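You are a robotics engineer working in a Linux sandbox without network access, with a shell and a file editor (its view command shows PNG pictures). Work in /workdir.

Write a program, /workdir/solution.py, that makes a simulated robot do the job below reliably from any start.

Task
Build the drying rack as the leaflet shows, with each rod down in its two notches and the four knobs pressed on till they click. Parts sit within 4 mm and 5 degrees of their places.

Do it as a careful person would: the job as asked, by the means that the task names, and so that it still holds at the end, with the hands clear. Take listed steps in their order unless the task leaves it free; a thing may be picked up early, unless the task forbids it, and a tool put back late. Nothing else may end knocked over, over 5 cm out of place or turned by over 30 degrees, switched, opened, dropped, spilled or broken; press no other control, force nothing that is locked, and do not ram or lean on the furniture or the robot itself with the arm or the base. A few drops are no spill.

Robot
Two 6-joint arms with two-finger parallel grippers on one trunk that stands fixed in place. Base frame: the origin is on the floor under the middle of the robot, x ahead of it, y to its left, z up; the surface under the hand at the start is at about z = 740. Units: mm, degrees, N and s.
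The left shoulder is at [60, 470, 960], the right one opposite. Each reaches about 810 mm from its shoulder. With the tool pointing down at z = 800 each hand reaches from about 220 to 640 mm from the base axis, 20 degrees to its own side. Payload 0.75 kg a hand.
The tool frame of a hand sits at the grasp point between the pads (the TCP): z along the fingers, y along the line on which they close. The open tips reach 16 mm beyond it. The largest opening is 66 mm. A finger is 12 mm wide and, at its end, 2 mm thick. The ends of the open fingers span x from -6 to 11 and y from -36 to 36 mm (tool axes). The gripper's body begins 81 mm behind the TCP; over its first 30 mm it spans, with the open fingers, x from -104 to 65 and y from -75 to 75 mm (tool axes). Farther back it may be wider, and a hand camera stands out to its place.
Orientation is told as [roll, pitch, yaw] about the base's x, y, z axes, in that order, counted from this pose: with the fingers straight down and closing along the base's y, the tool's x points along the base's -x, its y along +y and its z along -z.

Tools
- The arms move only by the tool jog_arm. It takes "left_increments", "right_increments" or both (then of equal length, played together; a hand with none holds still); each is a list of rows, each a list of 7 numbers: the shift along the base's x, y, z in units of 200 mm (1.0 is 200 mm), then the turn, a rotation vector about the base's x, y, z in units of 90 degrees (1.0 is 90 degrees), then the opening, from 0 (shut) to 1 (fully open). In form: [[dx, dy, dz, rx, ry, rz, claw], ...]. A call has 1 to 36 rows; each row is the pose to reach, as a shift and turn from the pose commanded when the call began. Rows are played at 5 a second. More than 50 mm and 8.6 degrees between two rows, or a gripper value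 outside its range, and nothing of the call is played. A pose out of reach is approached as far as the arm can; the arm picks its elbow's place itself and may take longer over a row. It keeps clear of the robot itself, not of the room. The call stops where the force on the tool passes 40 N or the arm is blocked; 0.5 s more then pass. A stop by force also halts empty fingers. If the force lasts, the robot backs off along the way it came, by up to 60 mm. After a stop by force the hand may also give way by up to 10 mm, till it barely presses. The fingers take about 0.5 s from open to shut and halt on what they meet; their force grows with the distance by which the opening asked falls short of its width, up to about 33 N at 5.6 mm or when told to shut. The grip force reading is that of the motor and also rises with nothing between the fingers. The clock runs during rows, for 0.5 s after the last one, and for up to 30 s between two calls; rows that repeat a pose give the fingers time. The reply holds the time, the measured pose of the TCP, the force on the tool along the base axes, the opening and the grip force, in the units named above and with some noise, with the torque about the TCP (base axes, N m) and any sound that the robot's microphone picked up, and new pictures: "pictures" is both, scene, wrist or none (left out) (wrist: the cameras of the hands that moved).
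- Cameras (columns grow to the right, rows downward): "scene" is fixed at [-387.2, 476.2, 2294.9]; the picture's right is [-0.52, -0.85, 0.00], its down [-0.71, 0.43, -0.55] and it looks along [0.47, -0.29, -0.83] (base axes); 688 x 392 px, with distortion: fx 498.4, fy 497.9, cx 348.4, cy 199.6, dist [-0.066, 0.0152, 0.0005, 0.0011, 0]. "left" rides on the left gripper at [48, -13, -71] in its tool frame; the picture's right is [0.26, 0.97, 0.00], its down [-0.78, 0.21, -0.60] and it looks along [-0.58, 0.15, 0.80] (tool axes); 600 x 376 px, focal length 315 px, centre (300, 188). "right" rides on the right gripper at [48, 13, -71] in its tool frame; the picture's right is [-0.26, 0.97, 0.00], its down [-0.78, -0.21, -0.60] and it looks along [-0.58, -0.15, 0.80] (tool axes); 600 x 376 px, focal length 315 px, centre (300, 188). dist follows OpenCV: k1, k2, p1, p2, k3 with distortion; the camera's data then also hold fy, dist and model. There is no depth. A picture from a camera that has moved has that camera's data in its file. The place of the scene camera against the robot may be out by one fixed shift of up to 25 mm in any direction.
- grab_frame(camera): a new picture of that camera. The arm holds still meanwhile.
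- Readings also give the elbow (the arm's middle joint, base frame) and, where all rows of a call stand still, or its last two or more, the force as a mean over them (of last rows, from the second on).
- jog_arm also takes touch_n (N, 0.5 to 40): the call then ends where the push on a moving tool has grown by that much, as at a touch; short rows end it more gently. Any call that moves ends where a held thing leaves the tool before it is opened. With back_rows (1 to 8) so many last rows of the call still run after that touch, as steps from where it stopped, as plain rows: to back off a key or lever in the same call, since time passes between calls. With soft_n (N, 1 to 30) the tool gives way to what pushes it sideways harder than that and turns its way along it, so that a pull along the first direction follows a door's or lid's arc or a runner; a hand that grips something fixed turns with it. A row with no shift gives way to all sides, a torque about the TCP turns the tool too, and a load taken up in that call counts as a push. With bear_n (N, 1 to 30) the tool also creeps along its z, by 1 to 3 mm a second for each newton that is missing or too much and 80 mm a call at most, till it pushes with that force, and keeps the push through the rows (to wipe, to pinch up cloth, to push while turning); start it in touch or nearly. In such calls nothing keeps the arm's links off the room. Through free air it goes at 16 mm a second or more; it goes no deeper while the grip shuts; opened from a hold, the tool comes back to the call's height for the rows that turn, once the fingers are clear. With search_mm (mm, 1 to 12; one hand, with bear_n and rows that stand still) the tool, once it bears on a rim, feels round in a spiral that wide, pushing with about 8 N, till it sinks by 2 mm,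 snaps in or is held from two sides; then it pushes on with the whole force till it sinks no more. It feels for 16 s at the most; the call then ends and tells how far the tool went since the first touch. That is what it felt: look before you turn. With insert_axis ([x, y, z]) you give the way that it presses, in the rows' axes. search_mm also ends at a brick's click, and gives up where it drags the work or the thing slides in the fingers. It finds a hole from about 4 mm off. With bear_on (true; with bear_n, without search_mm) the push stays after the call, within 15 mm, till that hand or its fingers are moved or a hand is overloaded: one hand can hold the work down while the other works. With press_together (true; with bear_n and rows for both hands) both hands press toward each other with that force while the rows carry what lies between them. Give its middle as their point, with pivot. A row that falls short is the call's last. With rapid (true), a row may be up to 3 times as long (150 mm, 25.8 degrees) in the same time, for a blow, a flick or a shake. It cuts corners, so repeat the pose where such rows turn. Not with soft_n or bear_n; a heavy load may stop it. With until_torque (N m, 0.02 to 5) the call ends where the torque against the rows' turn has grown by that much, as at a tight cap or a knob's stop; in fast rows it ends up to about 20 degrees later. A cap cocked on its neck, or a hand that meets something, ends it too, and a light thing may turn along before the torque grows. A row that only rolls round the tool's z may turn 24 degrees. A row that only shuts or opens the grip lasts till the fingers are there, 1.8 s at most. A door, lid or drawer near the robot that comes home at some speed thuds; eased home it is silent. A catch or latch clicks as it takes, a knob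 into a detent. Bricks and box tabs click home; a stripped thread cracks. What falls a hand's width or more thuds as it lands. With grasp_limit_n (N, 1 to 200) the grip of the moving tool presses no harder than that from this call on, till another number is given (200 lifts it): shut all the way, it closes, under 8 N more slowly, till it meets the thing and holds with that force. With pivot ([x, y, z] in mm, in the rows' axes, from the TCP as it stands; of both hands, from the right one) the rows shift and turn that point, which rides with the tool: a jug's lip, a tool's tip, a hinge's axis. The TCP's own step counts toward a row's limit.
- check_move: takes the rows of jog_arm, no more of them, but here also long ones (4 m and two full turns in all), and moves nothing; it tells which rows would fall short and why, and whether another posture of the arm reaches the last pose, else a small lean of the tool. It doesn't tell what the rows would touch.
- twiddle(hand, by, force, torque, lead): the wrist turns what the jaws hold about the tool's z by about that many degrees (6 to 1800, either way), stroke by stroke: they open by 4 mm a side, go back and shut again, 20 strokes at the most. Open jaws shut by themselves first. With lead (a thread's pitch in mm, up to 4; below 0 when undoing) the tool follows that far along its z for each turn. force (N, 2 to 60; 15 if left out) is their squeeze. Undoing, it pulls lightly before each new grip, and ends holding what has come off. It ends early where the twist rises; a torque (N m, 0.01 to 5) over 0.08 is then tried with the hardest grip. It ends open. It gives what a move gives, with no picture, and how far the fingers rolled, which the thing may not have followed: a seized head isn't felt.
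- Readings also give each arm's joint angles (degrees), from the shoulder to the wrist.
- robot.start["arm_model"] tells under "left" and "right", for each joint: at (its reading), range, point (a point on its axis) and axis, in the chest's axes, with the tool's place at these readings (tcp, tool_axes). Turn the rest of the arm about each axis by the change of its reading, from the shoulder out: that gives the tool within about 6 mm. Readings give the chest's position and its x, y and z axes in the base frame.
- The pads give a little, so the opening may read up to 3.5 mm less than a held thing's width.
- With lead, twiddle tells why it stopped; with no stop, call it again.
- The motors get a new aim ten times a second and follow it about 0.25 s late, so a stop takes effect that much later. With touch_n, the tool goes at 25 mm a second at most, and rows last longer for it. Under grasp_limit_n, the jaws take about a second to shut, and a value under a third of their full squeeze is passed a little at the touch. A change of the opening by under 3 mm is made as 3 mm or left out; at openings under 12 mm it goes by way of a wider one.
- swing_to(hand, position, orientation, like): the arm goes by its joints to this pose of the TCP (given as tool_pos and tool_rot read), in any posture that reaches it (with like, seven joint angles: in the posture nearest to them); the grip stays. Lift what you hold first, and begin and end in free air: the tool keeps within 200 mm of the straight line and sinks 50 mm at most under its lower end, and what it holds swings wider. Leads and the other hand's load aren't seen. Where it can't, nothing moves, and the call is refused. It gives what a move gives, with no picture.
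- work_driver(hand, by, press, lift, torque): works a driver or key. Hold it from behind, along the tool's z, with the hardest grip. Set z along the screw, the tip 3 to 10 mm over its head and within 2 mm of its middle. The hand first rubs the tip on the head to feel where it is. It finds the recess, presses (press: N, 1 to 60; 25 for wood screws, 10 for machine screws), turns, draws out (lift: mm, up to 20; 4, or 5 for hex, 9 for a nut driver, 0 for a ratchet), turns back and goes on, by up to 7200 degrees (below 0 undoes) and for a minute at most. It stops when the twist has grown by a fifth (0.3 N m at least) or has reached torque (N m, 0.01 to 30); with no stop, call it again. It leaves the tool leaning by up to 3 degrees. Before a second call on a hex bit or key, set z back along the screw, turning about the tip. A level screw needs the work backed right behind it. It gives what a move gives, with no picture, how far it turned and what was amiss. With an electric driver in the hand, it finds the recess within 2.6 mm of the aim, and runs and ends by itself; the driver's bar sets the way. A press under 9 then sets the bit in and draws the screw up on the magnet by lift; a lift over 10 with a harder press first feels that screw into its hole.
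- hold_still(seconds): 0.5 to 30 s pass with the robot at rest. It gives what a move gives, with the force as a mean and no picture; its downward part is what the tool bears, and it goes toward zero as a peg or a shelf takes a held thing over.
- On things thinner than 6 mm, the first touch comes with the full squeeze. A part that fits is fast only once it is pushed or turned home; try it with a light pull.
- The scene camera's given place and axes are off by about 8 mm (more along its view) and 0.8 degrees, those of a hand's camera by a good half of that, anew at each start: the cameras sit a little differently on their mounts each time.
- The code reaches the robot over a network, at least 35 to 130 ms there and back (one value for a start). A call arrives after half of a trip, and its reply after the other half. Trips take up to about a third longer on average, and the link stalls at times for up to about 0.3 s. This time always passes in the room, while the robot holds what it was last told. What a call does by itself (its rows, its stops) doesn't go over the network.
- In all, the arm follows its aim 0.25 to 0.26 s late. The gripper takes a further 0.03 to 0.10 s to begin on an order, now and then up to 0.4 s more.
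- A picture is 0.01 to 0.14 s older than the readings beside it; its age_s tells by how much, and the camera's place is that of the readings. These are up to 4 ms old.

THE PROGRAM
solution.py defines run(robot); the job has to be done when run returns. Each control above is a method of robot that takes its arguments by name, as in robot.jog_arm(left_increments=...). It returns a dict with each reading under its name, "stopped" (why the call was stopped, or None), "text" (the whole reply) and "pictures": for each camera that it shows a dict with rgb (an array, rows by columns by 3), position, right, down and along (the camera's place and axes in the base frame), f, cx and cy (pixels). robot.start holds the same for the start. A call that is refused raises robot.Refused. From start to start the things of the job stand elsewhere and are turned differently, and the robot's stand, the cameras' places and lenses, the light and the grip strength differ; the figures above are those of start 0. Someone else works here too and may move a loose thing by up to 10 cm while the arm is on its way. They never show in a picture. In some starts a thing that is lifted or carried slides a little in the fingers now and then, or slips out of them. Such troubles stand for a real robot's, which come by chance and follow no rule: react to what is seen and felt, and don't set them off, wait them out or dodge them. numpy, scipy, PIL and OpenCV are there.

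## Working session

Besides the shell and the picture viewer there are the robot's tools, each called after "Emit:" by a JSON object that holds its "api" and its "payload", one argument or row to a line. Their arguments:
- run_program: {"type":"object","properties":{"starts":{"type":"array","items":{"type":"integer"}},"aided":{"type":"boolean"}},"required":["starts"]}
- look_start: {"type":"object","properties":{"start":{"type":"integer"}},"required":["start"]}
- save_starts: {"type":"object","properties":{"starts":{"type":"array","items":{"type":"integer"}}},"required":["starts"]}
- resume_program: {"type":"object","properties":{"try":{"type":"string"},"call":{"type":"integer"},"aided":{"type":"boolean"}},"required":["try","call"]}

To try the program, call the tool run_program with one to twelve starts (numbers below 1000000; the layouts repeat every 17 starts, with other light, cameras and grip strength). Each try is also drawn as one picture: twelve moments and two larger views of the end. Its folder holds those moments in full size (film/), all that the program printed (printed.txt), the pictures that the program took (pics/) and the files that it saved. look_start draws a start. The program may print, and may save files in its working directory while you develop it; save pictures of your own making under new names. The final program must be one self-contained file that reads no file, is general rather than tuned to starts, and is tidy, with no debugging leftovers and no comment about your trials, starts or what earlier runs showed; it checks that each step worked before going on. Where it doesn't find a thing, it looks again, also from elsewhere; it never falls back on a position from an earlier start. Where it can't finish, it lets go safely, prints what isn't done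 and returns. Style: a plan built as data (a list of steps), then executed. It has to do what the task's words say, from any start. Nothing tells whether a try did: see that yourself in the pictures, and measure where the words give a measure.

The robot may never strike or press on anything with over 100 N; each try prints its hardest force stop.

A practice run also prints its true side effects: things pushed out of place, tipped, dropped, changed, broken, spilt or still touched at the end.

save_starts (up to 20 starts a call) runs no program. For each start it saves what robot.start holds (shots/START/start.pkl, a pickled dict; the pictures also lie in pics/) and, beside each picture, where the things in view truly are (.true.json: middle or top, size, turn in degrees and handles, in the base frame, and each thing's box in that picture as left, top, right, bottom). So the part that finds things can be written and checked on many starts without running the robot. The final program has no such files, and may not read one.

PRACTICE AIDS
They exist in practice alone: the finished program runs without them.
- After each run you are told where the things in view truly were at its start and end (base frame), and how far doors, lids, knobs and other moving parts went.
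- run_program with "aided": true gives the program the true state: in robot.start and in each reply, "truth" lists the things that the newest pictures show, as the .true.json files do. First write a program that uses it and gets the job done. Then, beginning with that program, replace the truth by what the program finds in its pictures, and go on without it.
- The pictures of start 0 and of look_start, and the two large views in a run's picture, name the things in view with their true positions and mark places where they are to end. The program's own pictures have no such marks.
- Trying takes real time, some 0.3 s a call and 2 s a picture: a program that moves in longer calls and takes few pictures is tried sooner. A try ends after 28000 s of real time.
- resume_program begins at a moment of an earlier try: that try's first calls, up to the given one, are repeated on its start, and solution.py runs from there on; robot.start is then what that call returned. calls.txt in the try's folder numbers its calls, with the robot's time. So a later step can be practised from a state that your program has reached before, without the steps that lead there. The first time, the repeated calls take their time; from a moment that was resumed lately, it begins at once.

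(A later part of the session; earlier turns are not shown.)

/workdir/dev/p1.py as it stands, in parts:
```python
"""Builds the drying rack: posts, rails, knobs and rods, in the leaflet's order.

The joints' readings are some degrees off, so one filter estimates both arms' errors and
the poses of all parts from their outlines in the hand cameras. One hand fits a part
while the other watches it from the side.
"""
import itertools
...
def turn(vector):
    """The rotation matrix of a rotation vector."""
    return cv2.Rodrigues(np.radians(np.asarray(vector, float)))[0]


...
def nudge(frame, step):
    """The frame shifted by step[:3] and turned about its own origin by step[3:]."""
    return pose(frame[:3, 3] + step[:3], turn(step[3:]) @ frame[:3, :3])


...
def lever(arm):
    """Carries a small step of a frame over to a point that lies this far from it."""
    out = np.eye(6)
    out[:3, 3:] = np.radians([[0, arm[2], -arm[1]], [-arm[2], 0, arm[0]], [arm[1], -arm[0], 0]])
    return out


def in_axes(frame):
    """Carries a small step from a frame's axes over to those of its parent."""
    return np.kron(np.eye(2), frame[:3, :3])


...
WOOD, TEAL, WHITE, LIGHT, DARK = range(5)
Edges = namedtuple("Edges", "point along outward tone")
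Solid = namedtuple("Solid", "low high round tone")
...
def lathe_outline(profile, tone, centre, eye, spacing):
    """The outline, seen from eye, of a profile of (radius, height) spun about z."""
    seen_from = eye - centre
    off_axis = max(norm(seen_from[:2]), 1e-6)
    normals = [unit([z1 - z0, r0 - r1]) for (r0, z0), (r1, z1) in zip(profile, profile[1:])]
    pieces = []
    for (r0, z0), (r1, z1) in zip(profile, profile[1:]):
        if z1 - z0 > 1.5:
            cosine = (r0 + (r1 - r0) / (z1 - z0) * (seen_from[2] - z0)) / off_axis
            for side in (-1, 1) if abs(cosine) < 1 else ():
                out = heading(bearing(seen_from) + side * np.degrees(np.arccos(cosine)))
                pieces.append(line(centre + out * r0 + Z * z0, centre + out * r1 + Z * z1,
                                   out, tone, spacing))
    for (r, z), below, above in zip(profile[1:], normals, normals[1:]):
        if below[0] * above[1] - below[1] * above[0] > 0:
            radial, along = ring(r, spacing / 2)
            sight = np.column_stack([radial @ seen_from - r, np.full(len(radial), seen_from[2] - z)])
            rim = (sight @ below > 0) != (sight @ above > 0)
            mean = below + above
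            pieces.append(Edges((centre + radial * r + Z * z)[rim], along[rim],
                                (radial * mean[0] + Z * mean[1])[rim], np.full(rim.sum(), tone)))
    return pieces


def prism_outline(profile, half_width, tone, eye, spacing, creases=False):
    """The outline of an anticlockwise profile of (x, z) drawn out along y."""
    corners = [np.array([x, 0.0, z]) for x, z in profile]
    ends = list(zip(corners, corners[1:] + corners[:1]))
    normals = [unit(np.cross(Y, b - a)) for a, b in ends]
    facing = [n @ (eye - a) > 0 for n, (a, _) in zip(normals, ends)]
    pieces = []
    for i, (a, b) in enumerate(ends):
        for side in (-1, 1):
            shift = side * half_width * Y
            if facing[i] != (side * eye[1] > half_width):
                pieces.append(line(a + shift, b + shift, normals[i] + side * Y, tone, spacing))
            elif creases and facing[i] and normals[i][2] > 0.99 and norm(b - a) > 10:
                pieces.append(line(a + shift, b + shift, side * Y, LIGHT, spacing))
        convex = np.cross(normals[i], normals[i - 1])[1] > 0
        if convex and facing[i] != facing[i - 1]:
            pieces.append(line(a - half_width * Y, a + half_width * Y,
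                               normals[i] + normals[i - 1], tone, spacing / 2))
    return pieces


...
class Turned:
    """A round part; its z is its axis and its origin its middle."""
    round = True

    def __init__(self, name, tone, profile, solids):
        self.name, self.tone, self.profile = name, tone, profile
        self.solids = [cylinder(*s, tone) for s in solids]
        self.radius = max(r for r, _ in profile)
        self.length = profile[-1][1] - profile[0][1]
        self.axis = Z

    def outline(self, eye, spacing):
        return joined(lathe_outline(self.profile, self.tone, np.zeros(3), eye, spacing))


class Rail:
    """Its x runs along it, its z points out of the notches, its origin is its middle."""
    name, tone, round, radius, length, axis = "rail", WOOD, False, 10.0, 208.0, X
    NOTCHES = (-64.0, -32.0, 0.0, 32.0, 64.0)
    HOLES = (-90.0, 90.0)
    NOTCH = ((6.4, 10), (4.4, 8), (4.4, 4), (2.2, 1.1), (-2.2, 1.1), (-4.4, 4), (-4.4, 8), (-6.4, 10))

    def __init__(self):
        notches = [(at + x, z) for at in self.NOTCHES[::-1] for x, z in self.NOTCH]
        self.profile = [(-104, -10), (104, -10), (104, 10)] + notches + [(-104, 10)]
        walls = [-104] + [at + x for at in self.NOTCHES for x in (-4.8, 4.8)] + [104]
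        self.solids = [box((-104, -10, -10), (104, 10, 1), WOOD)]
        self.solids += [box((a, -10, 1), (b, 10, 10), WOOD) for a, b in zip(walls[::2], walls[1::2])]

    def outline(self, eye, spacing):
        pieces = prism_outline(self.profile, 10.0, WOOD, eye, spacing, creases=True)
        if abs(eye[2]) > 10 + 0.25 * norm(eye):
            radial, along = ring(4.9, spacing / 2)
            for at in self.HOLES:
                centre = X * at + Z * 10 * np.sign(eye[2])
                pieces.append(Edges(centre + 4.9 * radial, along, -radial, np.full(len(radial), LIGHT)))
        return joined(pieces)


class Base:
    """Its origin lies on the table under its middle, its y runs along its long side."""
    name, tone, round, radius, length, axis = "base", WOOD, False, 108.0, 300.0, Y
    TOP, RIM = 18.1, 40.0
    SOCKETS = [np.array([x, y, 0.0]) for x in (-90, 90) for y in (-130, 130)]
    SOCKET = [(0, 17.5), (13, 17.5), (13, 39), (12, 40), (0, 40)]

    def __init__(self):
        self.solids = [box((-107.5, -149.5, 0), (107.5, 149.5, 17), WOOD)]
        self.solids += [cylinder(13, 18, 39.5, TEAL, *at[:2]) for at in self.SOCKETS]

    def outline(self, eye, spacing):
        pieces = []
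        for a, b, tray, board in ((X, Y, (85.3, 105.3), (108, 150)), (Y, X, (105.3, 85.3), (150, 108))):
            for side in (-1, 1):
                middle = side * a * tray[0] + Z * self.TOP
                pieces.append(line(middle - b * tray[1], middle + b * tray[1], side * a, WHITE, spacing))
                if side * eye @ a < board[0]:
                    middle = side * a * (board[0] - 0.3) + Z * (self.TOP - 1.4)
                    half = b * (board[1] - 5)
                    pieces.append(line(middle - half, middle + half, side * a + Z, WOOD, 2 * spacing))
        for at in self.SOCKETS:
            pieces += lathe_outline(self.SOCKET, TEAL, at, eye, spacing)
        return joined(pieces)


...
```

```bash
mkdir -p /workdir/src && cd /workdir/src && cat > s1.py <<'E'
"""Builds the drying rack: posts, rails, knobs and rods, in the leaflet's order.

The joints' readings are some degrees off, so one filter estimates both arms' errors and
the poses of all parts from their outlines in the cameras. One hand fits a part while the
other watches it from the side. Lengths are in mm, angles in degrees, forces in N.
"""
import itertools
from collections import namedtuple

import cv2
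import numpy as np
from scipy.sparse.csgraph import dijkstra
from scipy.spatial.transform import Rotation

HANDS = ("left", "right")
OTHER = {"left": "right", "right": "left"}
SIDE = {"left": 1, "right": -1}
X, Y, Z = np.eye(3)
TABLE = 740.0
BOARD = 8.0
WORK_AREA = np.array([[190.0, -610.0], [850.0, 610.0]])


class Mishap(Exception):
    """Something did not go as planned; the step is looked at afresh."""


# ---------------------------------------------------------------- geometry

def unit(v):
    v = np.asarray(v, float)
    return v / (np.linalg.norm(v, axis=-1, keepdims=True) + 1e-12)


def norm(v):
    return float(np.linalg.norm(v))


def turn(vector):
    """The rotation matrix of a rotation vector."""
    return cv2.Rodrigues(np.radians(np.asarray(vector, float)))[0]


def turns(vectors):
    return Rotation.from_rotvec(np.radians(vectors)).as_matrix()


def turn_of(rotation):
    return np.degrees(Rotation.from_matrix(rotation).as_rotvec())


def angle(a, b):
    return float(np.degrees(np.arctan2(norm(np.cross(a, b)), np.dot(a, b))))


def turn_between(a, b):
    return unit(np.cross(a, b)) * angle(a, b)


def heading(degrees):
    return np.array([np.cos(np.radians(degrees)), np.sin(np.radians(degrees)), 0.0])


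def bearing(v):
    return float(np.degrees(np.arctan2(v[1], v[0])))


def pose(position=(0, 0, 0), rotation=np.eye(3)):
    """A 4 x 4 frame, or a stack of them."""
    position = np.asarray(position, float)
    out = np.zeros(np.broadcast_shapes(position.shape[:-1], rotation.shape[:-2]) + (4, 4))
    out[..., :3, :3], out[..., :3, 3], out[..., 3, 3] = rotation, position, 1
    return out


def turned(vector):
    return pose(rotation=turn(vector))


def origin(frame):
    return frame[..., :3, 3]


def along(axis, position):
    """A frame whose z is this axis and whose y is level."""
    z = unit(axis)
    y = unit(np.cross(z, Z if abs(z[2]) < 0.97 else X))
    return pose(position, np.column_stack([np.cross(y, z), y, z]))


def inverse(frame):
    return pose(-frame[:3, :3].T @ frame[:3, 3], frame[:3, :3].T)


def place(frame, points):
    return np.asarray(points, float) @ frame[:3, :3].T + frame[:3, 3]


def nudge(frame, step):
    """The frame shifted by step[:3] and turned about its own origin by step[3:]."""
    return pose(frame[:3, 3] + step[:3], turn(step[3:]) @ frame[:3, :3])


def shifted(frame, shift):
    return pose(origin(frame) + shift, frame[..., :3, :3])


def swung(frame, vector, centre):
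    rotation = turn(vector)
    return pose(centre + rotation @ (frame[:3, 3] - centre), rotation @ frame[:3, :3])


def step_to(start, end):
    return np.r_[end[:3, 3] - start[:3, 3], turn_of(end[:3, :3] @ start[:3, :3].T)]


def lever(arm):
    """Carries a small step of a frame over to a point that lies this far from it."""
    out = np.eye(6)
    out[:3, 3:] = np.radians([[0, arm[2], -arm[1]], [-arm[2], 0, arm[0]], [arm[1], -arm[0], 0]])
    return out


def in_axes(frame):
    """Carries a small step from a frame's axes over to those of its parent."""
    out = np.zeros((6, 6))
    out[:3, :3] = out[3:, 3:] = frame[:3, :3]
    return out


def spread(shift, twist):
    """A covariance of steps from standard deviations, one or three of each kind."""
    return np.diag(np.r_[np.broadcast_to(shift, 3), np.broadcast_to(twist, 3)] ** 2.0)


def orthonormal(rotation):
    u, _, v = np.linalg.svd(rotation)
    return u @ v


# ---------------------------------------------------------------- solids

WOOD, TEAL, WHITE, LIGHT, DARK = range(5)
Solids = namedtuple("Solids", "centre half round tone")


def joined(pieces):
    return type(pieces[0])(*map(np.concatenate, zip(*pieces)))


def box(low, high, tone, rounded=(0, 0, 0)):
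    low, high = np.array([low], float), np.array([high], float)
    return Solids((low + high) / 2, (high - low) / 2, np.array([rounded], bool), np.array([tone]))


def cylinder(radius, z0, z1, tone, x=0.0, y=0.0):
    return box((x - radius, y - radius, z0), (x + radius, y + radius, z1), tone, (1, 1, 0))


def balls(centres, radii):
    return Solids(centres, np.outer(radii, [1, 1, 1]), np.ones((len(radii), 3), bool),
                  np.full(len(radii), DARK))


class Scene:
    """Solids in the base frame, from a list of (owner, solids, frame)."""

    def __init__(self, things):
        self.owners = [owner for owner, _, _ in things]
        counts = [len(solids.tone) for _, solids, _ in things]
        self.owner = np.repeat(np.arange(len(things)), counts)
        self.axes = np.repeat([frame[:3, :3] for _, _, frame in things], counts, axis=0)
        self.centre, self.half, self.round, self.tone = joined(
            [solids._replace(centre=place(frame, solids.centre)) for _, solids, frame in things])
        self.radius = self.half[:, 0] * self.round[:, 0]
        self.bound = np.hypot(self.radius, np.linalg.norm(self.half * ~self.round, axis=1))

    def hit(self, eye, rays, without=None):
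        """The length of each unit ray up to the first solid, and that solid's tone."""
        offset = self.centre - eye
        near = (offset ** 2).sum(1)[:, None] - (offset @ rays.T) ** 2 < self.bound[:, None] ** 2
        near &= np.array([owner is not without for owner in self.owners])[self.owner, None]
        solid, ray = np.nonzero(near)
        start = -np.einsum("mi,mij->mj", offset, self.axes)[solid]
        way = np.einsum("pi,pij->pj", rays[ray], self.axes[solid])
        way[np.abs(way) < 1e-9] = 1e-9
        a, b = (-self.half[solid] - start) / way, (self.half[solid] - start) / way
        enter, leave = np.minimum(a, b).max(1), np.maximum(a, b).min(1)
        start, way = start * self.round[solid], way * self.round[solid]
        square = (way ** 2).sum(1) + 1e-18
        middle = -(start * way).sum(1) / square
        chord = middle ** 2 - ((start ** 2).sum(1) - self.radius[solid] ** 2) / square
        chord = np.where(self.round[solid, 0], np.sqrt(np.maximum(chord, 0)), np.inf)
        enter, leave = np.maximum(enter, middle - chord), np.minimum(leave, middle + chord)
        depth = np.full(near.shape, np.inf)
        depth[solid, ray] = np.where((enter < leave) & (leave > 0), enter, np.inf)
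        length = depth.min(0)
        return length, np.where(np.isfinite(length), self.tone[depth.argmin(0)], -1)

    def distance(self, points, limit):
        """How far each point is from the nearest solid, up to its limit."""
        out = np.array(np.broadcast_to(limit, points.shape[:-1]), float).ravel()
        flat = points.reshape(-1, 3)
        for m in range(len(self.tone)):
            extent = np.abs(self.axes[m]) @ self.half[m]
            near = np.flatnonzero(np.abs(flat[:, 2] - self.centre[m, 2]) < extent[2] + out)
            for k in (1, 0):
                near = near[np.abs(flat[near, k] - self.centre[m, k]) < extent[k] + out[near]]
            if len(near):
                local = np.abs((flat[near] - self.centre[m]) @ self.axes[m])
                off = local - self.half[m]
                if self.round[m, 0]:
                    radial = np.linalg.norm(local[:, self.round[m]], axis=1) - self.radius[m]
                    off = np.column_stack([radial, off[:, ~self.round[m]]])
                gap = np.linalg.norm(np.maximum(off, 0), axis=1) + np.minimum(off.max(1), 0)
                out[near] = np.minimum(out[near], gap)
        return out.reshape(points.shape[:-1])


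# ---------------------------------------------------------------- the parts' shapes

Edges = namedtuple("Edges", "point along outward tone")


def line(a, b, outward, tone, spacing):
    a, b = np.asarray(a, float), np.asarray(b, float)
    n = max(1, int(round(norm(b - a) / spacing)))
    points = a + np.outer((np.arange(n) + 0.5) / n, b - a)
    return Edges(points, np.tile(b - a, (n, 1)), np.tile(outward, (n, 1)), np.full(n, tone))


def ring(radius, spacing):
    n = max(16, int(2 * np.pi * radius / spacing))
    at = np.arange(n) * 2 * np.pi / n
    cos, sin, zero = np.cos(at), np.sin(at), np.zeros(n)
    return np.column_stack([cos, sin, zero]), np.column_stack([-sin, cos, zero])


def hole(centre, radius, spacing):
    """The rim of a hole, which is darker than the face round it."""
    radial, tangent = ring(radius, spacing)
    return Edges(centre + radius * radial, tangent, -radial, np.full(len(radial), LIGHT))


def lathe_outline(profile, tone, centre, eye, spacing):
    """The outline, seen from eye, of a profile of (radius, height) spun about z."""
    seen_from = eye - centre
    off_axis = max(norm(seen_from[:2]), 1e-6)
    normals = unit(np.diff(profile, axis=0)[:, ::-1] * [1, -1])
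    pieces = []
    for (r0, z0), (r1, z1) in zip(profile, profile[1:]):
        if z1 - z0 > 1.5:
            cosine = (r0 + (r1 - r0) / (z1 - z0) * (seen_from[2] - z0)) / off_axis
            for side in (-1, 1) if abs(cosine) < 1 else ():
                out = heading(bearing(seen_from) + side * np.degrees(np.arccos(cosine)))
                pieces.append(line(centre + out * r0 + Z * z0, centre + out * r1 + Z * z1,
                                   out, tone, spacing if z1 - z0 > 25 else spacing / 2))
    for (r, z), below, above in zip(profile[1:], normals, normals[1:]):
        if below[0] * above[1] - below[1] * above[0] > 0:
            radial, tangent = ring(r, spacing / 2.5)
            sight = np.column_stack([radial @ seen_from - r, np.full(len(radial), seen_from[2] - z)])
            rim = (sight @ below > 0) != (sight @ above > 0)
            mean = below + above
            pieces.append(Edges((centre + radial * r + Z * z)[rim], tangent[rim],
                                (radial * mean[0] + Z * mean[1])[rim], np.full(rim.sum(), tone)))
    return pieces


def prism_outline(profile, half_width, tone, eye, spacing):
    """The outline of an anticlockwise profile of (x, z) drawn out along y."""
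    corners = np.insert(np.array(profile, float), 1, 0, axis=1)
    following = np.roll(corners, -1, axis=0)
    normals = unit(np.cross(Y, following - corners))
    facing = (normals * (eye - corners)).sum(1) > 0
    convex = np.cross(normals, np.roll(normals, 1, axis=0))[:, 1] > 0
    pieces = []
    for i, (a, b) in enumerate(zip(corners, following)):
        for side in (-1, 1):
            shift = side * half_width * Y
            if facing[i] != (side * eye[1] > half_width):
                pieces.append(line(a + shift, b + shift, normals[i] + side * Y, tone, spacing))
            elif facing[i] and normals[i, 2] > 0.99 and norm(b - a) > 10:
                pieces.append(line(a + shift, b + shift, side * Y, LIGHT, spacing))
        if convex[i] and facing[i] != facing[i - 1]:
            pieces.append(line(a - half_width * Y, a + half_width * Y,
                               normals[i] + normals[i - 1], tone, spacing / 2))
    return pieces


class Turned:
    """A round part; its z is its axis and its origin its middle."""
    round, axis = True, Z

    def __init__(self, name, tone, profile, solids, rests, bore=None):
        self.name, self.tone, self.profile, self.bore = name, tone, profile, bore
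        self.solids = joined([cylinder(*sizes, tone) for sizes in solids])
        self.radius = max(r for r, _ in profile)
        self.length = profile[-1][1] - profile[0][1]
        self.rests = [turn(Y * tilt) for tilt in rests]

    def outline(self, eye, spacing):
        pieces = lathe_outline(self.profile, self.tone, np.zeros(3), eye, spacing)
        if self.bore and -eye[2] > self.length / 2 + 0.3 * norm(eye):
            pieces.append(hole(-Z * self.length / 2, self.bore, spacing / 2))
        return joined(pieces)


class Rail:
    """Its x runs along it, its z points out of the notches, its origin is its middle."""
    name, tone, round, radius, length, axis = "rail", WOOD, False, 10.0, 208.0, X
    NOTCHES = (-64.0, -32.0, 0.0, 32.0, 64.0)
    HOLES = (-90.0, 90.0)
    NOTCH = ((6.4, 10), (4.4, 8), (4.4, 4), (2.2, 1.1), (-2.2, 1.1), (-4.4, 4), (-4.4, 8), (-6.4, 10))

    def __init__(self):
        notches = [(at + x, z) for at in self.NOTCHES[::-1] for x, z in self.NOTCH]
        self.profile = [(-104, -10), (104, -10), (104, 10)] + notches + [(-104, 10)]
        walls = [-104] + [at + x for at in self.NOTCHES for x in (-4.8, 4.8)] + [104]
        lands = [box((a, -10, 1), (b, 10, 10), WOOD) for a, b in zip(walls[::2], walls[1::2])]
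        self.solids = joined([box((-104, -10, -10), (104, 10, 1), WOOD)] + lands)
        self.rests = [turn(X * roll) for roll in (0, 90, 180, 270)]

    def outline(self, eye, spacing):
        pieces = prism_outline(self.profile, 10.0, WOOD, eye, spacing)
        if abs(eye[2]) > 10 + 0.25 * norm(eye):
            pieces += [hole(X * at + Z * 10 * np.sign(eye[2]), 4.9, spacing / 2) for at in self.HOLES]
        return joined(pieces)


class Base:
    """Its origin lies on the table under its middle, its y runs along its long side."""
    name, tone, round, radius, length, axis = "base", WOOD, False, 108.0, 300.0, None
    TOP, RIM, TRAY = 18.1, 40.0, (85.3, 105.3)
    SOCKETS = {(x, y): np.array([90.0 * x, 130.0 * y, 0.0]) for x in (-1, 1) for y in (-1, 1)}
    SOCKET = [(0, 17.5), (13, 17.5), (13, 39), (12, 40), (0, 40)]

    def __init__(self):
        self.solids = joined([box((-107.5, -149.5, 0), (107.5, 149.5, 17), WOOD),
                              box((-85, -105, 16), (85, 105, 17.8), WHITE)]
                             + [cylinder(13, 18, 39.5, TEAL, *at[:2]) for at in self.SOCKETS.values()])

    def outline(self, eye, spacing):
        pieces = []
        for a, b, tray, board in ((X, Y, self.TRAY, (108, 150)), (Y, X, self.TRAY[::-1], (150, 108))):
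            for side in (-1, 1):
                middle = side * a * tray[0] + Z * self.TOP
                pieces.append(line(middle - b * tray[1], middle + b * tray[1], side * a, WHITE, 2 * spacing))
                if side * eye @ a < board[0]:
                    middle = side * a * (board[0] - 0.3) + Z * (self.TOP - 1.4)
                    half = b * (board[1] - 5)
                    pieces.append(line(middle - half, middle + half, side * a + Z, WOOD, 3 * spacing))
        for at in self.SOCKETS.values():
            pieces += lathe_outline(self.SOCKET, TEAL, at, eye, spacing)
        return joined(pieces)


class Leaflet:
    """Its origin is the middle of its lower edge, its z runs up it, its x out of its back."""
    name, tone, round, radius, length, axis = "leaflet", LIGHT, False, 150.0, 420.0, None
    HALF, HEIGHT, LEAN = 210.0, 297.0, 30.0
    solids = box((0.5, -HALF, 0), (6, HALF, HEIGHT), LIGHT)

    def outline(self, eye, spacing):
        corners = [Y * y * self.HALF + Z * z * self.HEIGHT for y, z in ((-1, 0), (1, 0), (1, 1), (-1, 1))]
        return joined([line(corners[i - 1], corners[i], out, LIGHT, 3 * spacing)
                       for i, out in enumerate((-Y, -Z, Y, Z))])


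class Fingers:
    """The two fingers at some opening, in the tool's frame."""
    name, tone, round, radius, length, axis = "fingers", DARK, False, 10.0, 60.0, None
    solids = box((0, 0, -200), (1, 1, -199), DARK)
    # Corners as (x, y beyond the pad, z).
    FRONT, OUTER, BACK = (8.4, 0, 15.8), (8.4, 2, 15.8), (-1.45, 0, 15.8)
    ROOT_BACK, ROOT_OUTER = (-17.75, 4.5, -30), (16.7, 19.8, -25)
    HULLS = ([FRONT, OUTER, BACK, (20, 26, -39), (20, 5, -39), (-28, 7, -56), (-28, 34, -56)],
             [(20, 26, -39), (20, 5, -39), (25, 5, -44), (25, 28, -44), (22, 7, -58),
              (22, 36, -58), (-28, 7, -56), (-28, 34, -56)])

    def __init__(self, gap):
        self.gap = gap

    def at(self, corners, side):
        return (np.array(corners, float) + Y * self.gap / 2) * [1, side, 1]

    def hulls(self):
        return [self.at(hull, side) for hull in self.HULLS for side in (-1, 1)]

    def outline(self, eye, spacing):
        pieces = []
        for side in (-1, 1):
            front, outer, back, root, root_outer = self.at(
                [self.FRONT, self.OUTER, self.BACK, self.ROOT_BACK, self.ROOT_OUTER], side)
            pieces.append(line(outer, root_outer, np.array([0.3, side, 0.6]), DARK, spacing))
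            if side * eye[1] < self.gap / 2 - 6:
                pieces.append(line(back, root, -side * Y, DARK, spacing))
                pieces.append(line(front - X, back + X, -side * Y, DARK, spacing / 2))
        return joined(pieces)


BASE, RAIL, LEAFLET = Base(), Rail(), Leaflet()
POST = Turned("post", WOOD,
              [(0, -95), (7, -95), (8, -94), (8, 65), (4.45, 65), (4.45, 92), (2.5, 95), (0, 95)],
              [(8, -95, 65), (4.4, 65, 93.5)], rests=(90,))
ROD = Turned("rod", LIGHT,
             [(0, -142), (3.2, -142), (4, -141.2), (4, -119), (5, -119), (6, -118), (6, 118),
              (5, 119), (4, 119), (4, 141.2), (3.2, 142), (0, 142)],
             [(6, -118.5, 118.5), (4, -141.5, 141.5)], rests=(90,))
KNOB = Turned("knob", TEAL, [(0, -10.5), (11, -10.5), (11, 6.5), (8.5, 10.5), (0, 10.5)],
              [(11, -10.5, 6.5), (8.5, 6.5, 10.5)], rests=(0, 90, 135, 180), bore=4.5)
PLATFORM = box((-260, -620, 780), (175, 620, 835), DARK)
E
cat > s2.py <<'E'
from s1 import *


# ---------------------------------------------------------------- pictures

Sight = namedtuple("Sight", "point normal tone")
Fit = namedtuple("Fit", "frame information pull support count")


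class Picture:
    """One picture with its camera's optics, split into the tones that outlines show in."""

    def __init__(self, shot):
        self.frame = pose(shot["position"], orthonormal(np.column_stack(
            [shot["right"], shot["down"], shot["along"]])))
        self.focal = np.array([shot["f"], shot.get("fy") or shot["f"]])
        self.centre = np.array([shot["cx"] - 0.5, shot["cy"] - 1.0])
        self.rgb = np.asarray(shot["rgb"])
        if shot.get("dist") is not None:
            optics = np.eye(3)
            optics[0, 0], optics[1, 1], optics[:2, 2] = *self.focal, self.centre
            self.rgb = cv2.undistort(self.rgb, optics, np.asarray(shot["dist"], float))
        self.size = np.array(self.rgb.shape[1::-1])
        colour = self.rgb.astype(np.float32)
        sample = colour[::4, ::4].reshape(-1, 3)
        grey = sample[(np.ptp(sample, axis=1) < 0.22 * sample.max(1)) & (sample.max(1) > 60)]
        if len(grey) > 300:
            colour /= np.median(grey / grey.mean(1, keepdims=True), axis=0)
        red, green, blue = cv2.split(colour)
        light = (red + green + blue) / 3
        self.tones = [red - blue, green - red, blue - 0.5 * red, light, -light]
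        red, green, blue = cv2.split(cv2.GaussianBlur(colour, (0, 0), 1.0))
        light = (red + green + blue) / 3 + 25
        wood = np.minimum((red - blue) / light - 0.2, 2 * (green / (red + 5) - 0.56))
        self.classes = {WOOD: np.clip(wood / 0.08, -1, 1),
                        TEAL: np.clip(((green - red) / light - 0.15) / 0.06, -1, 1),
                        LIGHT: 3 * np.log(light / 130) - np.clip(wood / 0.08, 0, 1)}
        self.free = np.ones(self.rgb.shape[:2], np.uint8)
        self.scene = Scene([("platform", PLATFORM, pose())])

    def pixels(self, points):
        local = place(inverse(self.frame), points)
        depth = local[..., 2:]
        return np.where(depth > 1, local[..., :2] / np.maximum(depth, 1) * self.focal + self.centre, -1e3)

    def read(self, image, pixels):
        grid = pixels.astype(np.float32)
        return cv2.remap(image, grid[..., 0], grid[..., 1], cv2.INTER_LINEAR,
                         borderMode=cv2.BORDER_REPLICATE)

    def shows(self, pixels):
        at = np.clip(pixels, 0, self.size - 1).astype(int)
        inside = ((pixels > 4) & (pixels < self.size - 5)).all(-1)
        return inside & (self.free[at[..., 1], at[..., 0]] > 0)

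    def cover(self, hulls, margin):
        """Marks what these convex things, which lie in front of the camera, hide."""
        for hull in hulls:
            local = place(inverse(self.frame), hull)
            local = local[local[:, 2] > 0.5]
            corners = np.clip(local[:, :2] / local[:, 2:] * self.focal + self.centre, -2e4, 2e4)
            shape = cv2.convexHull(corners.astype(np.int32))
            cv2.fillConvexPoly(self.free, shape, 0)
            cv2.polylines(self.free, [shape], True, 0, int(2 * margin + 1))

    def sight(self, shape, frame, body=None, everywhere=False):
        """The points of a shape's outline that should show here, in the shape's own frame."""
        eye = origin(self.frame)
        local_eye = place(inverse(frame), eye)
        edges = shape.outline(local_eye, max(2.0, norm(local_eye) / 60))
        normal = unit(np.cross(edges.point - local_eye, edges.along))
        normal *= np.sign((normal * edges.outward).sum(1))[:, None]
        keep = everywhere | self.shows(self.pixels(place(frame, edges.point)))
        point, normal, tone = edges.point[keep], normal[keep], edges.tone[keep]
        if not keep.any():
            return Sight(point, normal, tone)
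        rays = place(frame, point + 0.9 * normal) - eye
        own, own_tone = Scene([(shape, shape.solids, frame)]).hit(eye, unit(rays))
        other, other_tone = self.scene.hit(eye, unit(rays), without=body)
        behind = np.where(own < other, own_tone, other_tone)
        keep = (np.minimum(own, other) > np.linalg.norm(rays, axis=1) - 3) & (behind != tone)
        if shape is ROD:
            keep &= behind != WHITE
            tone = np.where(behind == WOOD, WHITE, tone)
        return Sight(point[keep], normal[keep], tone[keep])

    def gradients(self, sight, frame):
        """The outline's pixels, its normals there, and its pixels' shift per step of the frame."""
        point, normal = place(frame, sight.point), sight.normal @ frame[:3, :3].T
        depth = np.maximum((point - origin(self.frame)) @ self.frame[:3, 2], 10)
        flat = normal @ self.frame[:3, :2]
        scale = self.focal[0] / depth / np.maximum(np.linalg.norm(flat, axis=1), 0.2)
        rates = np.hstack([normal, np.radians(np.cross(point - origin(frame), normal))])
        return self.pixels(point), unit(flat), rates * scale[:, None], scale

    def find_edges(self, pixels, normals, tones, reach):
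        """For each pixel, how far along its normal its tone drops off, and by how much."""
        steps = np.arange(-np.ceil(reach.max()) - 2, np.ceil(reach.max()) + 2.1, 0.5)
        across = normals[:, ::-1] * [-1, 1]
        profile = np.zeros((len(pixels), len(steps)))
        for tone in np.unique(tones):
            rows = tones == tone
            grid = pixels[rows, None] + steps[:, None] * normals[rows, None]
            profile[rows] = sum(self.read(self.tones[tone], grid + k * across[rows, None])
                                for k in (-1, 0, 1)) / 3
        drop = (profile[:, :-4] + profile[:, 1:-3] - profile[:, 3:-1] - profile[:, 4:]) / 2
        steps = steps[3:-3]
        before, here, after = drop[:, :-2], drop[:, 1:-1], drop[:, 2:]
        peaks = (here >= before) & (here > after) & (np.abs(steps) <= reach[:, None])
        merit = peaks * np.sqrt(np.maximum(here, 0)) * np.exp(-0.5 * (steps / reach[:, None]) ** 2)
        best = np.arange(len(pixels)), merit.argmax(1)
        a, b, c = before[best], here[best], after[best]
        found = merit[best] > 0
        return steps[best[1]] + found * 0.25 * (a - c) / np.minimum(a - 2 * b + c, -1e-6), b * found


def grope(shape, frame, doubt, pictures, body=None, samples=400):
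    """Moves a roughly known frame to where the shape's outline shows most contrast."""
    random = np.random.RandomState(0)
    certainty = np.linalg.inv(doubt)
    mean, scatter = np.zeros(6), doubt
    width = min(0.7 * shape.radius, np.sqrt(doubt[:3, :3].trace()) / 2 + 3, 18)
    for width in np.geomspace(width, max(1.5, width / 4), 6):
        steps = mean + random.randn(samples, 6) @ np.linalg.cholesky(scatter).T
        current = nudge(frame, mean)
        rotations = (turns(steps[:, 3:]) @ frame[:3, :3]).transpose(0, 2, 1)
        score = -0.5 * ((steps @ certainty) * steps).sum(1)
        for picture in pictures:
            sight = picture.sight(shape, current, body, everywhere=True)
            for tone in np.unique(sight.tone):
                rows = np.flatnonzero(sight.tone == tone)
                rows = rows[::len(rows) // 120 + 1]
                inner, outer = (picture.pixels((sight.point[rows] + side * width * sight.normal[rows])
                                               @ rotations + (origin(frame) + steps[:, :3])[:, None])
                                for side in (-1, 1))
                image = cv2.blur(picture.tones[tone], (3, 3))
                contrast = np.tanh((picture.read(image, inner) - picture.read(image, outer)) / 25)
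                score += np.where(picture.shows(inner) & picture.shows(outer), contrast, 0.3).sum(1)
        best = steps[np.argsort(-score)[:samples // 16]]
        mean, scatter = best.mean(0), 1.5 * np.cov(best.T) + 0.01 * scatter
    return nudge(frame, mean)


def fit_outline(shape, frame, doubt, pictures, body=None, start=None):
    """Fits a shape's outline to the pictures' edges; the result is a step from frame."""
    certainty = np.diag(np.r_[np.zeros(6), np.full(5, 8.0)])
    certainty[:6, :6] = np.linalg.inv(doubt)
    state = np.r_[np.zeros(6) if start is None else step_to(frame, start), np.zeros(5)]
    sighted = None
    for narrowing in (1, 0.6, 0.3, 0.12, 0):
        current = nudge(frame, state)
        if sighted is None or norm(state[:6] - sighted) > 2:
            sighted = state[:6].copy()
            sights = [(picture, picture.sight(shape, current, body)) for picture in pictures]
            sights = [(picture, sight) for picture, sight in sights if len(sight.tone)]
            count = sum(len(sight.tone) for _, sight in sights)
            if count < 12:
                return Fit(current, None, None, 0.0, count)
        rows = []
        for picture, sight in sights:
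            pixels, normals, rates, scale = picture.gradients(sight, current)
            reach = np.minimum(3 * np.sqrt(((rates @ doubt) * rates).sum(1)), 4 + 6 * scale)
            noise = np.hypot(0.3, 0.15 * scale)
            reach = np.maximum(narrowing * reach, 1 + 3 * noise)
            found, strength = picture.find_edges(pixels, normals, sight.tone, reach)
            rows.append((np.hstack([rates, np.eye(5)[sight.tone]]), found, strength > 6, reach, noise))
        rates, found, clear, reach, noise = map(np.concatenate, zip(*rows))
        found = found + rates[:, :6] @ state[:6]
        for _ in range(3):
            miss = found - rates @ state
            weights = clear / (1 + (miss / (0.4 * reach)) ** 2) ** 2 / noise ** 2 / 3
            information, pull = rates.T @ (rates * weights[:, None]), rates.T @ (weights * found)
            state = np.linalg.solve(information + certainty, pull)
    matched = clear & (np.abs(found - rates @ state) < 2.7 * noise)
    support = matched.mean()
    if shape.axis is not None and shape.length > 50:
        ends = np.abs(unit(rates[:, :3]) @ current[:3, :3] @ shape.axis) > 0.4
        support = min(support, (matched[ends].sum() + 3) / (ends.sum() + 3) + 0.15)
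    biases = information[:6, 6:] @ np.linalg.inv(information[6:, 6:] + certainty[6:, 6:])
    return Fit(nudge(frame, state), information[:6, :6] - biases @ information[6:, :6],
               pull[:6] - biases @ pull[6:], float(support), count)


def plan_view(pictures, tone, height, low, high, cell, without=()):
    """What the pictures show of a tone's class on a level plane, and where they show it."""
    grid = np.stack(np.meshgrid(np.arange(low[0], high[0], cell), np.arange(low[1], high[1], cell),
                                [height], indexing="ij"), -1)[:, :, 0]
    total, weight = np.zeros((2,) + grid.shape[:2], np.float32)
    for picture in pictures:
        pixels = picture.pixels(grid)
        shown = picture.shows(pixels)
        rays = grid[shown] - origin(picture.frame)
        lengths = np.linalg.norm(rays, axis=1)
        hiding = Scene([("platform", PLATFORM, pose()), *picture.hiding, *without])
        depth, behind = hiding.hit(origin(picture.frame), unit(rays))
        share = np.zeros(shown.shape, np.float32)
        share[shown] = (depth > lengths - 3) * (behind != tone) * (300 / lengths) ** 2
        total += share * picture.read(picture.classes[tone], pixels)
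        weight += share
    return total / (weight + 1e-6), (weight > 0).astype(np.float32)


def footprint(shape, rotation, cell):
    """Masks, seen from above, of a shape's own tone and of the other tones in and round it."""
    band = max(7.0, 2 * cell)
    at = np.arange(-1 - (shape.length + shape.radius) // (2 * cell) - band // cell, 1) * cell
    at = np.r_[at, -at[-2::-1]]
    grid = np.stack(np.meshgrid(at, at, [0.0], indexing="ij"), -1).reshape(-1, 3)
    tones = Scene([(shape, shape.solids, pose(rotation=rotation))]).hit(Z * 1e4, unit(grid - Z * 1e4))[1]
    own = (tones == shape.tone).reshape(len(at), -1).astype(np.float32)
    size = int(2 * round(band / cell) + 1)
    whole = cv2.dilate((tones >= 0).reshape(own.shape).astype(np.float32),
                       cv2.getStructuringElement(cv2.MORPH_ELLIPSE, (size, size)))
    return own, whole - own


def match_footprint(shape, rotation, yaws, view, shown, cell):
    """For each cell, how well the shape stands out there at its best yaw, and that yaw."""
    masks = footprint(shape, rotation, cell)
    middle = (len(masks[0]) - 1) / 2
    scores = []
    for yaw in yaws:
        spin = cv2.getRotationMatrix2D((middle, middle), float(yaw), 1.0)
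        means, shares = [], []
        for mask in masks:
            mask = cv2.warpAffine(mask, spin, mask.shape)
            mask /= mask.sum()
            shares.append(cv2.filter2D(shown, -1, mask, borderType=cv2.BORDER_CONSTANT))
            means.append(cv2.filter2D(view, -1, mask, borderType=cv2.BORDER_CONSTANT)
                         / np.maximum(shares[-1], 0.05))
        scores.append((means[0] - means[1]) / 2 * np.sqrt(np.maximum(np.minimum(*shares), 0)))
    return np.max(scores, axis=0), np.asarray(yaws)[np.argmax(scores, axis=0)]
E
cat > s3.py <<'E'
from s2 import *


# ---------------------------------------------------------------- the arms' geometry

SHOULDER = {hand: np.array([60.0, 470.0 * SIDE[hand], 960.0]) for hand in HANDS}
UPPER_ARM, FOREARM, WRIST_TO_TOOL = np.array([59.55, 0.0, 300.0]), 300.0, 199.8
JOINT_AXES = (Z, Y, Y, Z, Y, Z)
JOINT_RANGE = np.array([[-168, -100, 6, -168, -98, -168], [168, 66, 172, 168, 112, 168]], float)
READ_JOINTS = [0, 1, 3, 4, 5, 6]
TOOL_DOWN = np.diag([-1.0, 1.0, -1.0])
FULL_GAP, TIP = 66.0, 16.0

# Balls (x, y, z, radius) that enclose a finger, beyond its pad, and the rest of the gripper.
FINGER_BALLS = np.array([
    (0, 1.3, 14.5, 1.5), (7, 1.3, 14.5, 1.5), (-1.5, 2.5, 10, 2.5), (7, 2.5, 10, 2.5),
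    (-2, 4, 4, 4), (7, 4, 4, 4), (-3.5, 6.3, -4, 5.5), (7.5, 6.3, -4, 5.5),
    (-5.5, 9, -14, 7.5), (7.5, 9, -14, 7.5), (-9, 12.5, -27, 10), (9, 12.5, -27, 10),
    (-15, 16, -44, 15), (13, 16, -44, 15), (-12, 17, -62, 18), (10, 17, -62, 18)], float)
GRIPPER_BALLS = np.array([
    (0, -60, -86, 25), (0, 60, -86, 25), (0, -32, -86, 26), (0, 32, -86, 26), (0, 0, -95, 37),
    (52, -10, -78, 19), (52, 10, -78, 19), (-7, 0, -125, 35), (-58, 0, -128, 30),
    (-86, 0, -124, 32), (0, 0, -165, 42), (0, 0, -200, 45)], float)


def links(hand, joints):
    """The frames of the six joints and of the tool, for one posture or a stack of them."""
    joints = np.asarray(joints, float)
    frame = pose(SHOULDER[hand])
    frames = []
    for k, offset in enumerate((0 * Z, 0 * Z, UPPER_ARM, 0 * Z, FOREARM * Z, 0 * Z)):
        rotation = turns(joints[..., k].reshape(-1, 1) * JOINT_AXES[k])
        frame = frame @ pose(offset, rotation.reshape(joints.shape[:-1] + (3, 3)))
        frames.append(frame)
    return frames + [frame @ pose(WRIST_TO_TOOL * Z)]


def tool_at(hand, joints):
    return links(hand, joints)[-1]


def jacobian(hand, joints):
    """The tool's step for a degree of each joint."""
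    *frames, tool = links(hand, joints)
    axes = np.array([frame[:3, :3] @ axis for frame, axis in zip(frames, JOINT_AXES)])
    return np.vstack([np.radians(np.cross(axes, origin(tool) - origin(np.array(frames)))).T, axes.T])


def gravity(hand, joints):
    """The torque of the arm's weight on each joint, in N m."""
    *frames, tool = links(hand, joints)
    at = origin(np.array(frames))
    axes = np.array([frame[:3, :3] @ axis for frame, axis in zip(frames, JOINT_AXES)])
    weights = ((2, (at[1] + at[2]) / 2, 7.85), (3, (at[2] + at[4]) / 2, 7.36),
               (6, place(tool, (-12, 0, -125)), 7.85))
    return sum((np.arange(6) < carried_by) * (axes * np.cross(centre - at, -Z)).sum(1) * weight / 1000
               for carried_by, centre, weight in weights)


def postures(hand, tools):
    """Both wrist postures for a stack of tool frames, as [2, n, 6]; NaN if out of reach."""
    wrist = origin(tools) - WRIST_TO_TOOL * tools[:, :3, 2] - SHOULDER[hand]
    reach, upper = np.linalg.norm(wrist, axis=1), norm(UPPER_ARM)
    reach = np.where((reach < upper + FOREARM - 0.5) & (reach > 50), reach, np.nan)
    crook = np.arctan2(UPPER_ARM[0], UPPER_ARM[2])
    waist = np.arctan2(wrist[:, 1], wrist[:, 0])
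    shoulder = (np.arctan2(np.hypot(wrist[:, 0], wrist[:, 1]), wrist[:, 2]) - crook
                - np.arccos((upper ** 2 + reach ** 2 - FOREARM ** 2) / (2 * upper * reach)))
    elbow = np.arccos((reach ** 2 - upper ** 2 - FOREARM ** 2) / (2 * upper * FOREARM)) + crook
    forearm = (turns(np.outer(np.degrees(waist), Z))
               @ turns(np.outer(np.degrees(np.nan_to_num(shoulder + elbow)), Y)))
    rest = forearm.transpose(0, 2, 1) @ tools[:, :3, :3]
    return np.degrees([np.column_stack([
        waist, shoulder, elbow, np.arctan2(sign * rest[:, 1, 2], sign * rest[:, 0, 2]),
        sign * np.arccos(np.clip(rest[:, 2, 2], -1, 1)),
        np.arctan2(sign * rest[:, 2, 1], -sign * rest[:, 2, 0])]) for sign in (1, -1)])


def nearest_posture(hand, tool, like):
    both = postures(hand, tool[None])[:, 0]
    if np.isnan(both).any():
        raise Mishap(f"a pose is out of the {hand} arm's reach")
    both += 360 * np.round((like - both) / 360)
    return both[np.abs(both - like).sum(1).argmin()]


def awkwardness(joints):
    """Grows toward a stretched arm, a straight wrist or a joint's end; infinite beyond."""
    room = np.minimum(joints - JOINT_RANGE[0], JOINT_RANGE[1] - joints).min(-1)
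    elbow, wrist = joints[..., 2], np.abs(joints[..., 4])
    cost = ((np.maximum(62 - elbow, 0) / 16) ** 2 + (np.maximum(32 - wrist, 0) / 10) ** 2
            + (np.maximum(15 - room, 0) / 10) ** 2
            + (joints[..., 3] / 130) ** 2 + (joints[..., 5] / 200) ** 2)
    return np.where((room > 0) & (elbow > 27) & (wrist > 9), cost, np.inf)


def gripper_balls(gap):
    finger = FINGER_BALLS + [0, gap / 2, 0, 0]
    return np.vstack([finger, finger * [1, -1, 1, 1], GRIPPER_BALLS])


def part_balls(shape, frame):
    """Balls that enclose a part at this frame."""
    radius = shape.radius * (1.1 if shape.round and shape is not KNOB else 1.4)
    half = max(shape.length / 2 - shape.radius, 0)
    centres = np.outer(np.linspace(-half, half, int(1.5 * half / radius) + 1), shape.axis)
    return np.column_stack([place(frame, centres), np.full(len(centres), radius)])


def arm_balls(hand, joints, carried):
    """Centres [n, k, 3] and radii of the carried balls, then the forearm's and upper arm's."""
    _, upper, elbow, _, _, _, tool = links(hand, np.atleast_2d(joints))
    groups = ((tool, carried[:, :3]), (elbow, np.outer(np.arange(0, 251, 50), Z)),
              (upper, np.outer(np.arange(60, 301, 60), Z)))
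    centres = [points @ frame[:, :3, :3].transpose(0, 2, 1) + origin(frame)[:, None]
               for frame, points in groups]
    return np.concatenate(centres, axis=1), np.r_[carried[:, 3], 55, [48] * 5, [45] * 5]
E
cd /workdir/src && python3 - <<'E'
import pickle,time
from s3 import *
np.set_printoptions(suppress=True,precision=2,linewidth=200)
log=pickle.load(open('../runs/007_start7/log.pkl','rb'))
for h in HANDS:
    E=[];D=[]
    for n,k,r in log:
        if 'time_s' in r:
            q=np.array(r[h+'_joint angles'])[READ_JOINTS]*np.array([-SIDE[h],1,1,-SIDE[h],1,-SIDE[h]])
            T=pose(r[h+'_tool_pos'],Rotation.from_euler('xyz',r[h+'_tool_rot'],degrees=True).as_matrix()@TOOL_DOWN)
            E.append(step_to(tool_at(h,q),T)); D.append(nearest_posture(h,T,q)-q)
    print(h,np.mean(E,0),np.std(E,0),np.mean(D,0),np.std(D,0))
print(gravity(h,q))
E
```

```text
left [ 0.02 -0.04  0.02 -0.03 -0.    0.06] [0.24 0.19 0.31 0.06 0.05 0.05] [ 0.   -0.01  0.01 -0.03 -0.02 -0.04] [0.04 0.04 0.05 0.07 0.06 0.09]
right [ 0.05 -0.06  0.01 -0.02 -0.01 -0.06] [0.21 0.23 0.27 0.05 0.05 0.05] [-0.   -0.   -0.   -0.01 -0.01  0.05] [0.04 0.04 0.05 0.11 0.05 0.11]
[ 0.    4.18  3.54  0.03  0.08 -0.  ]
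```

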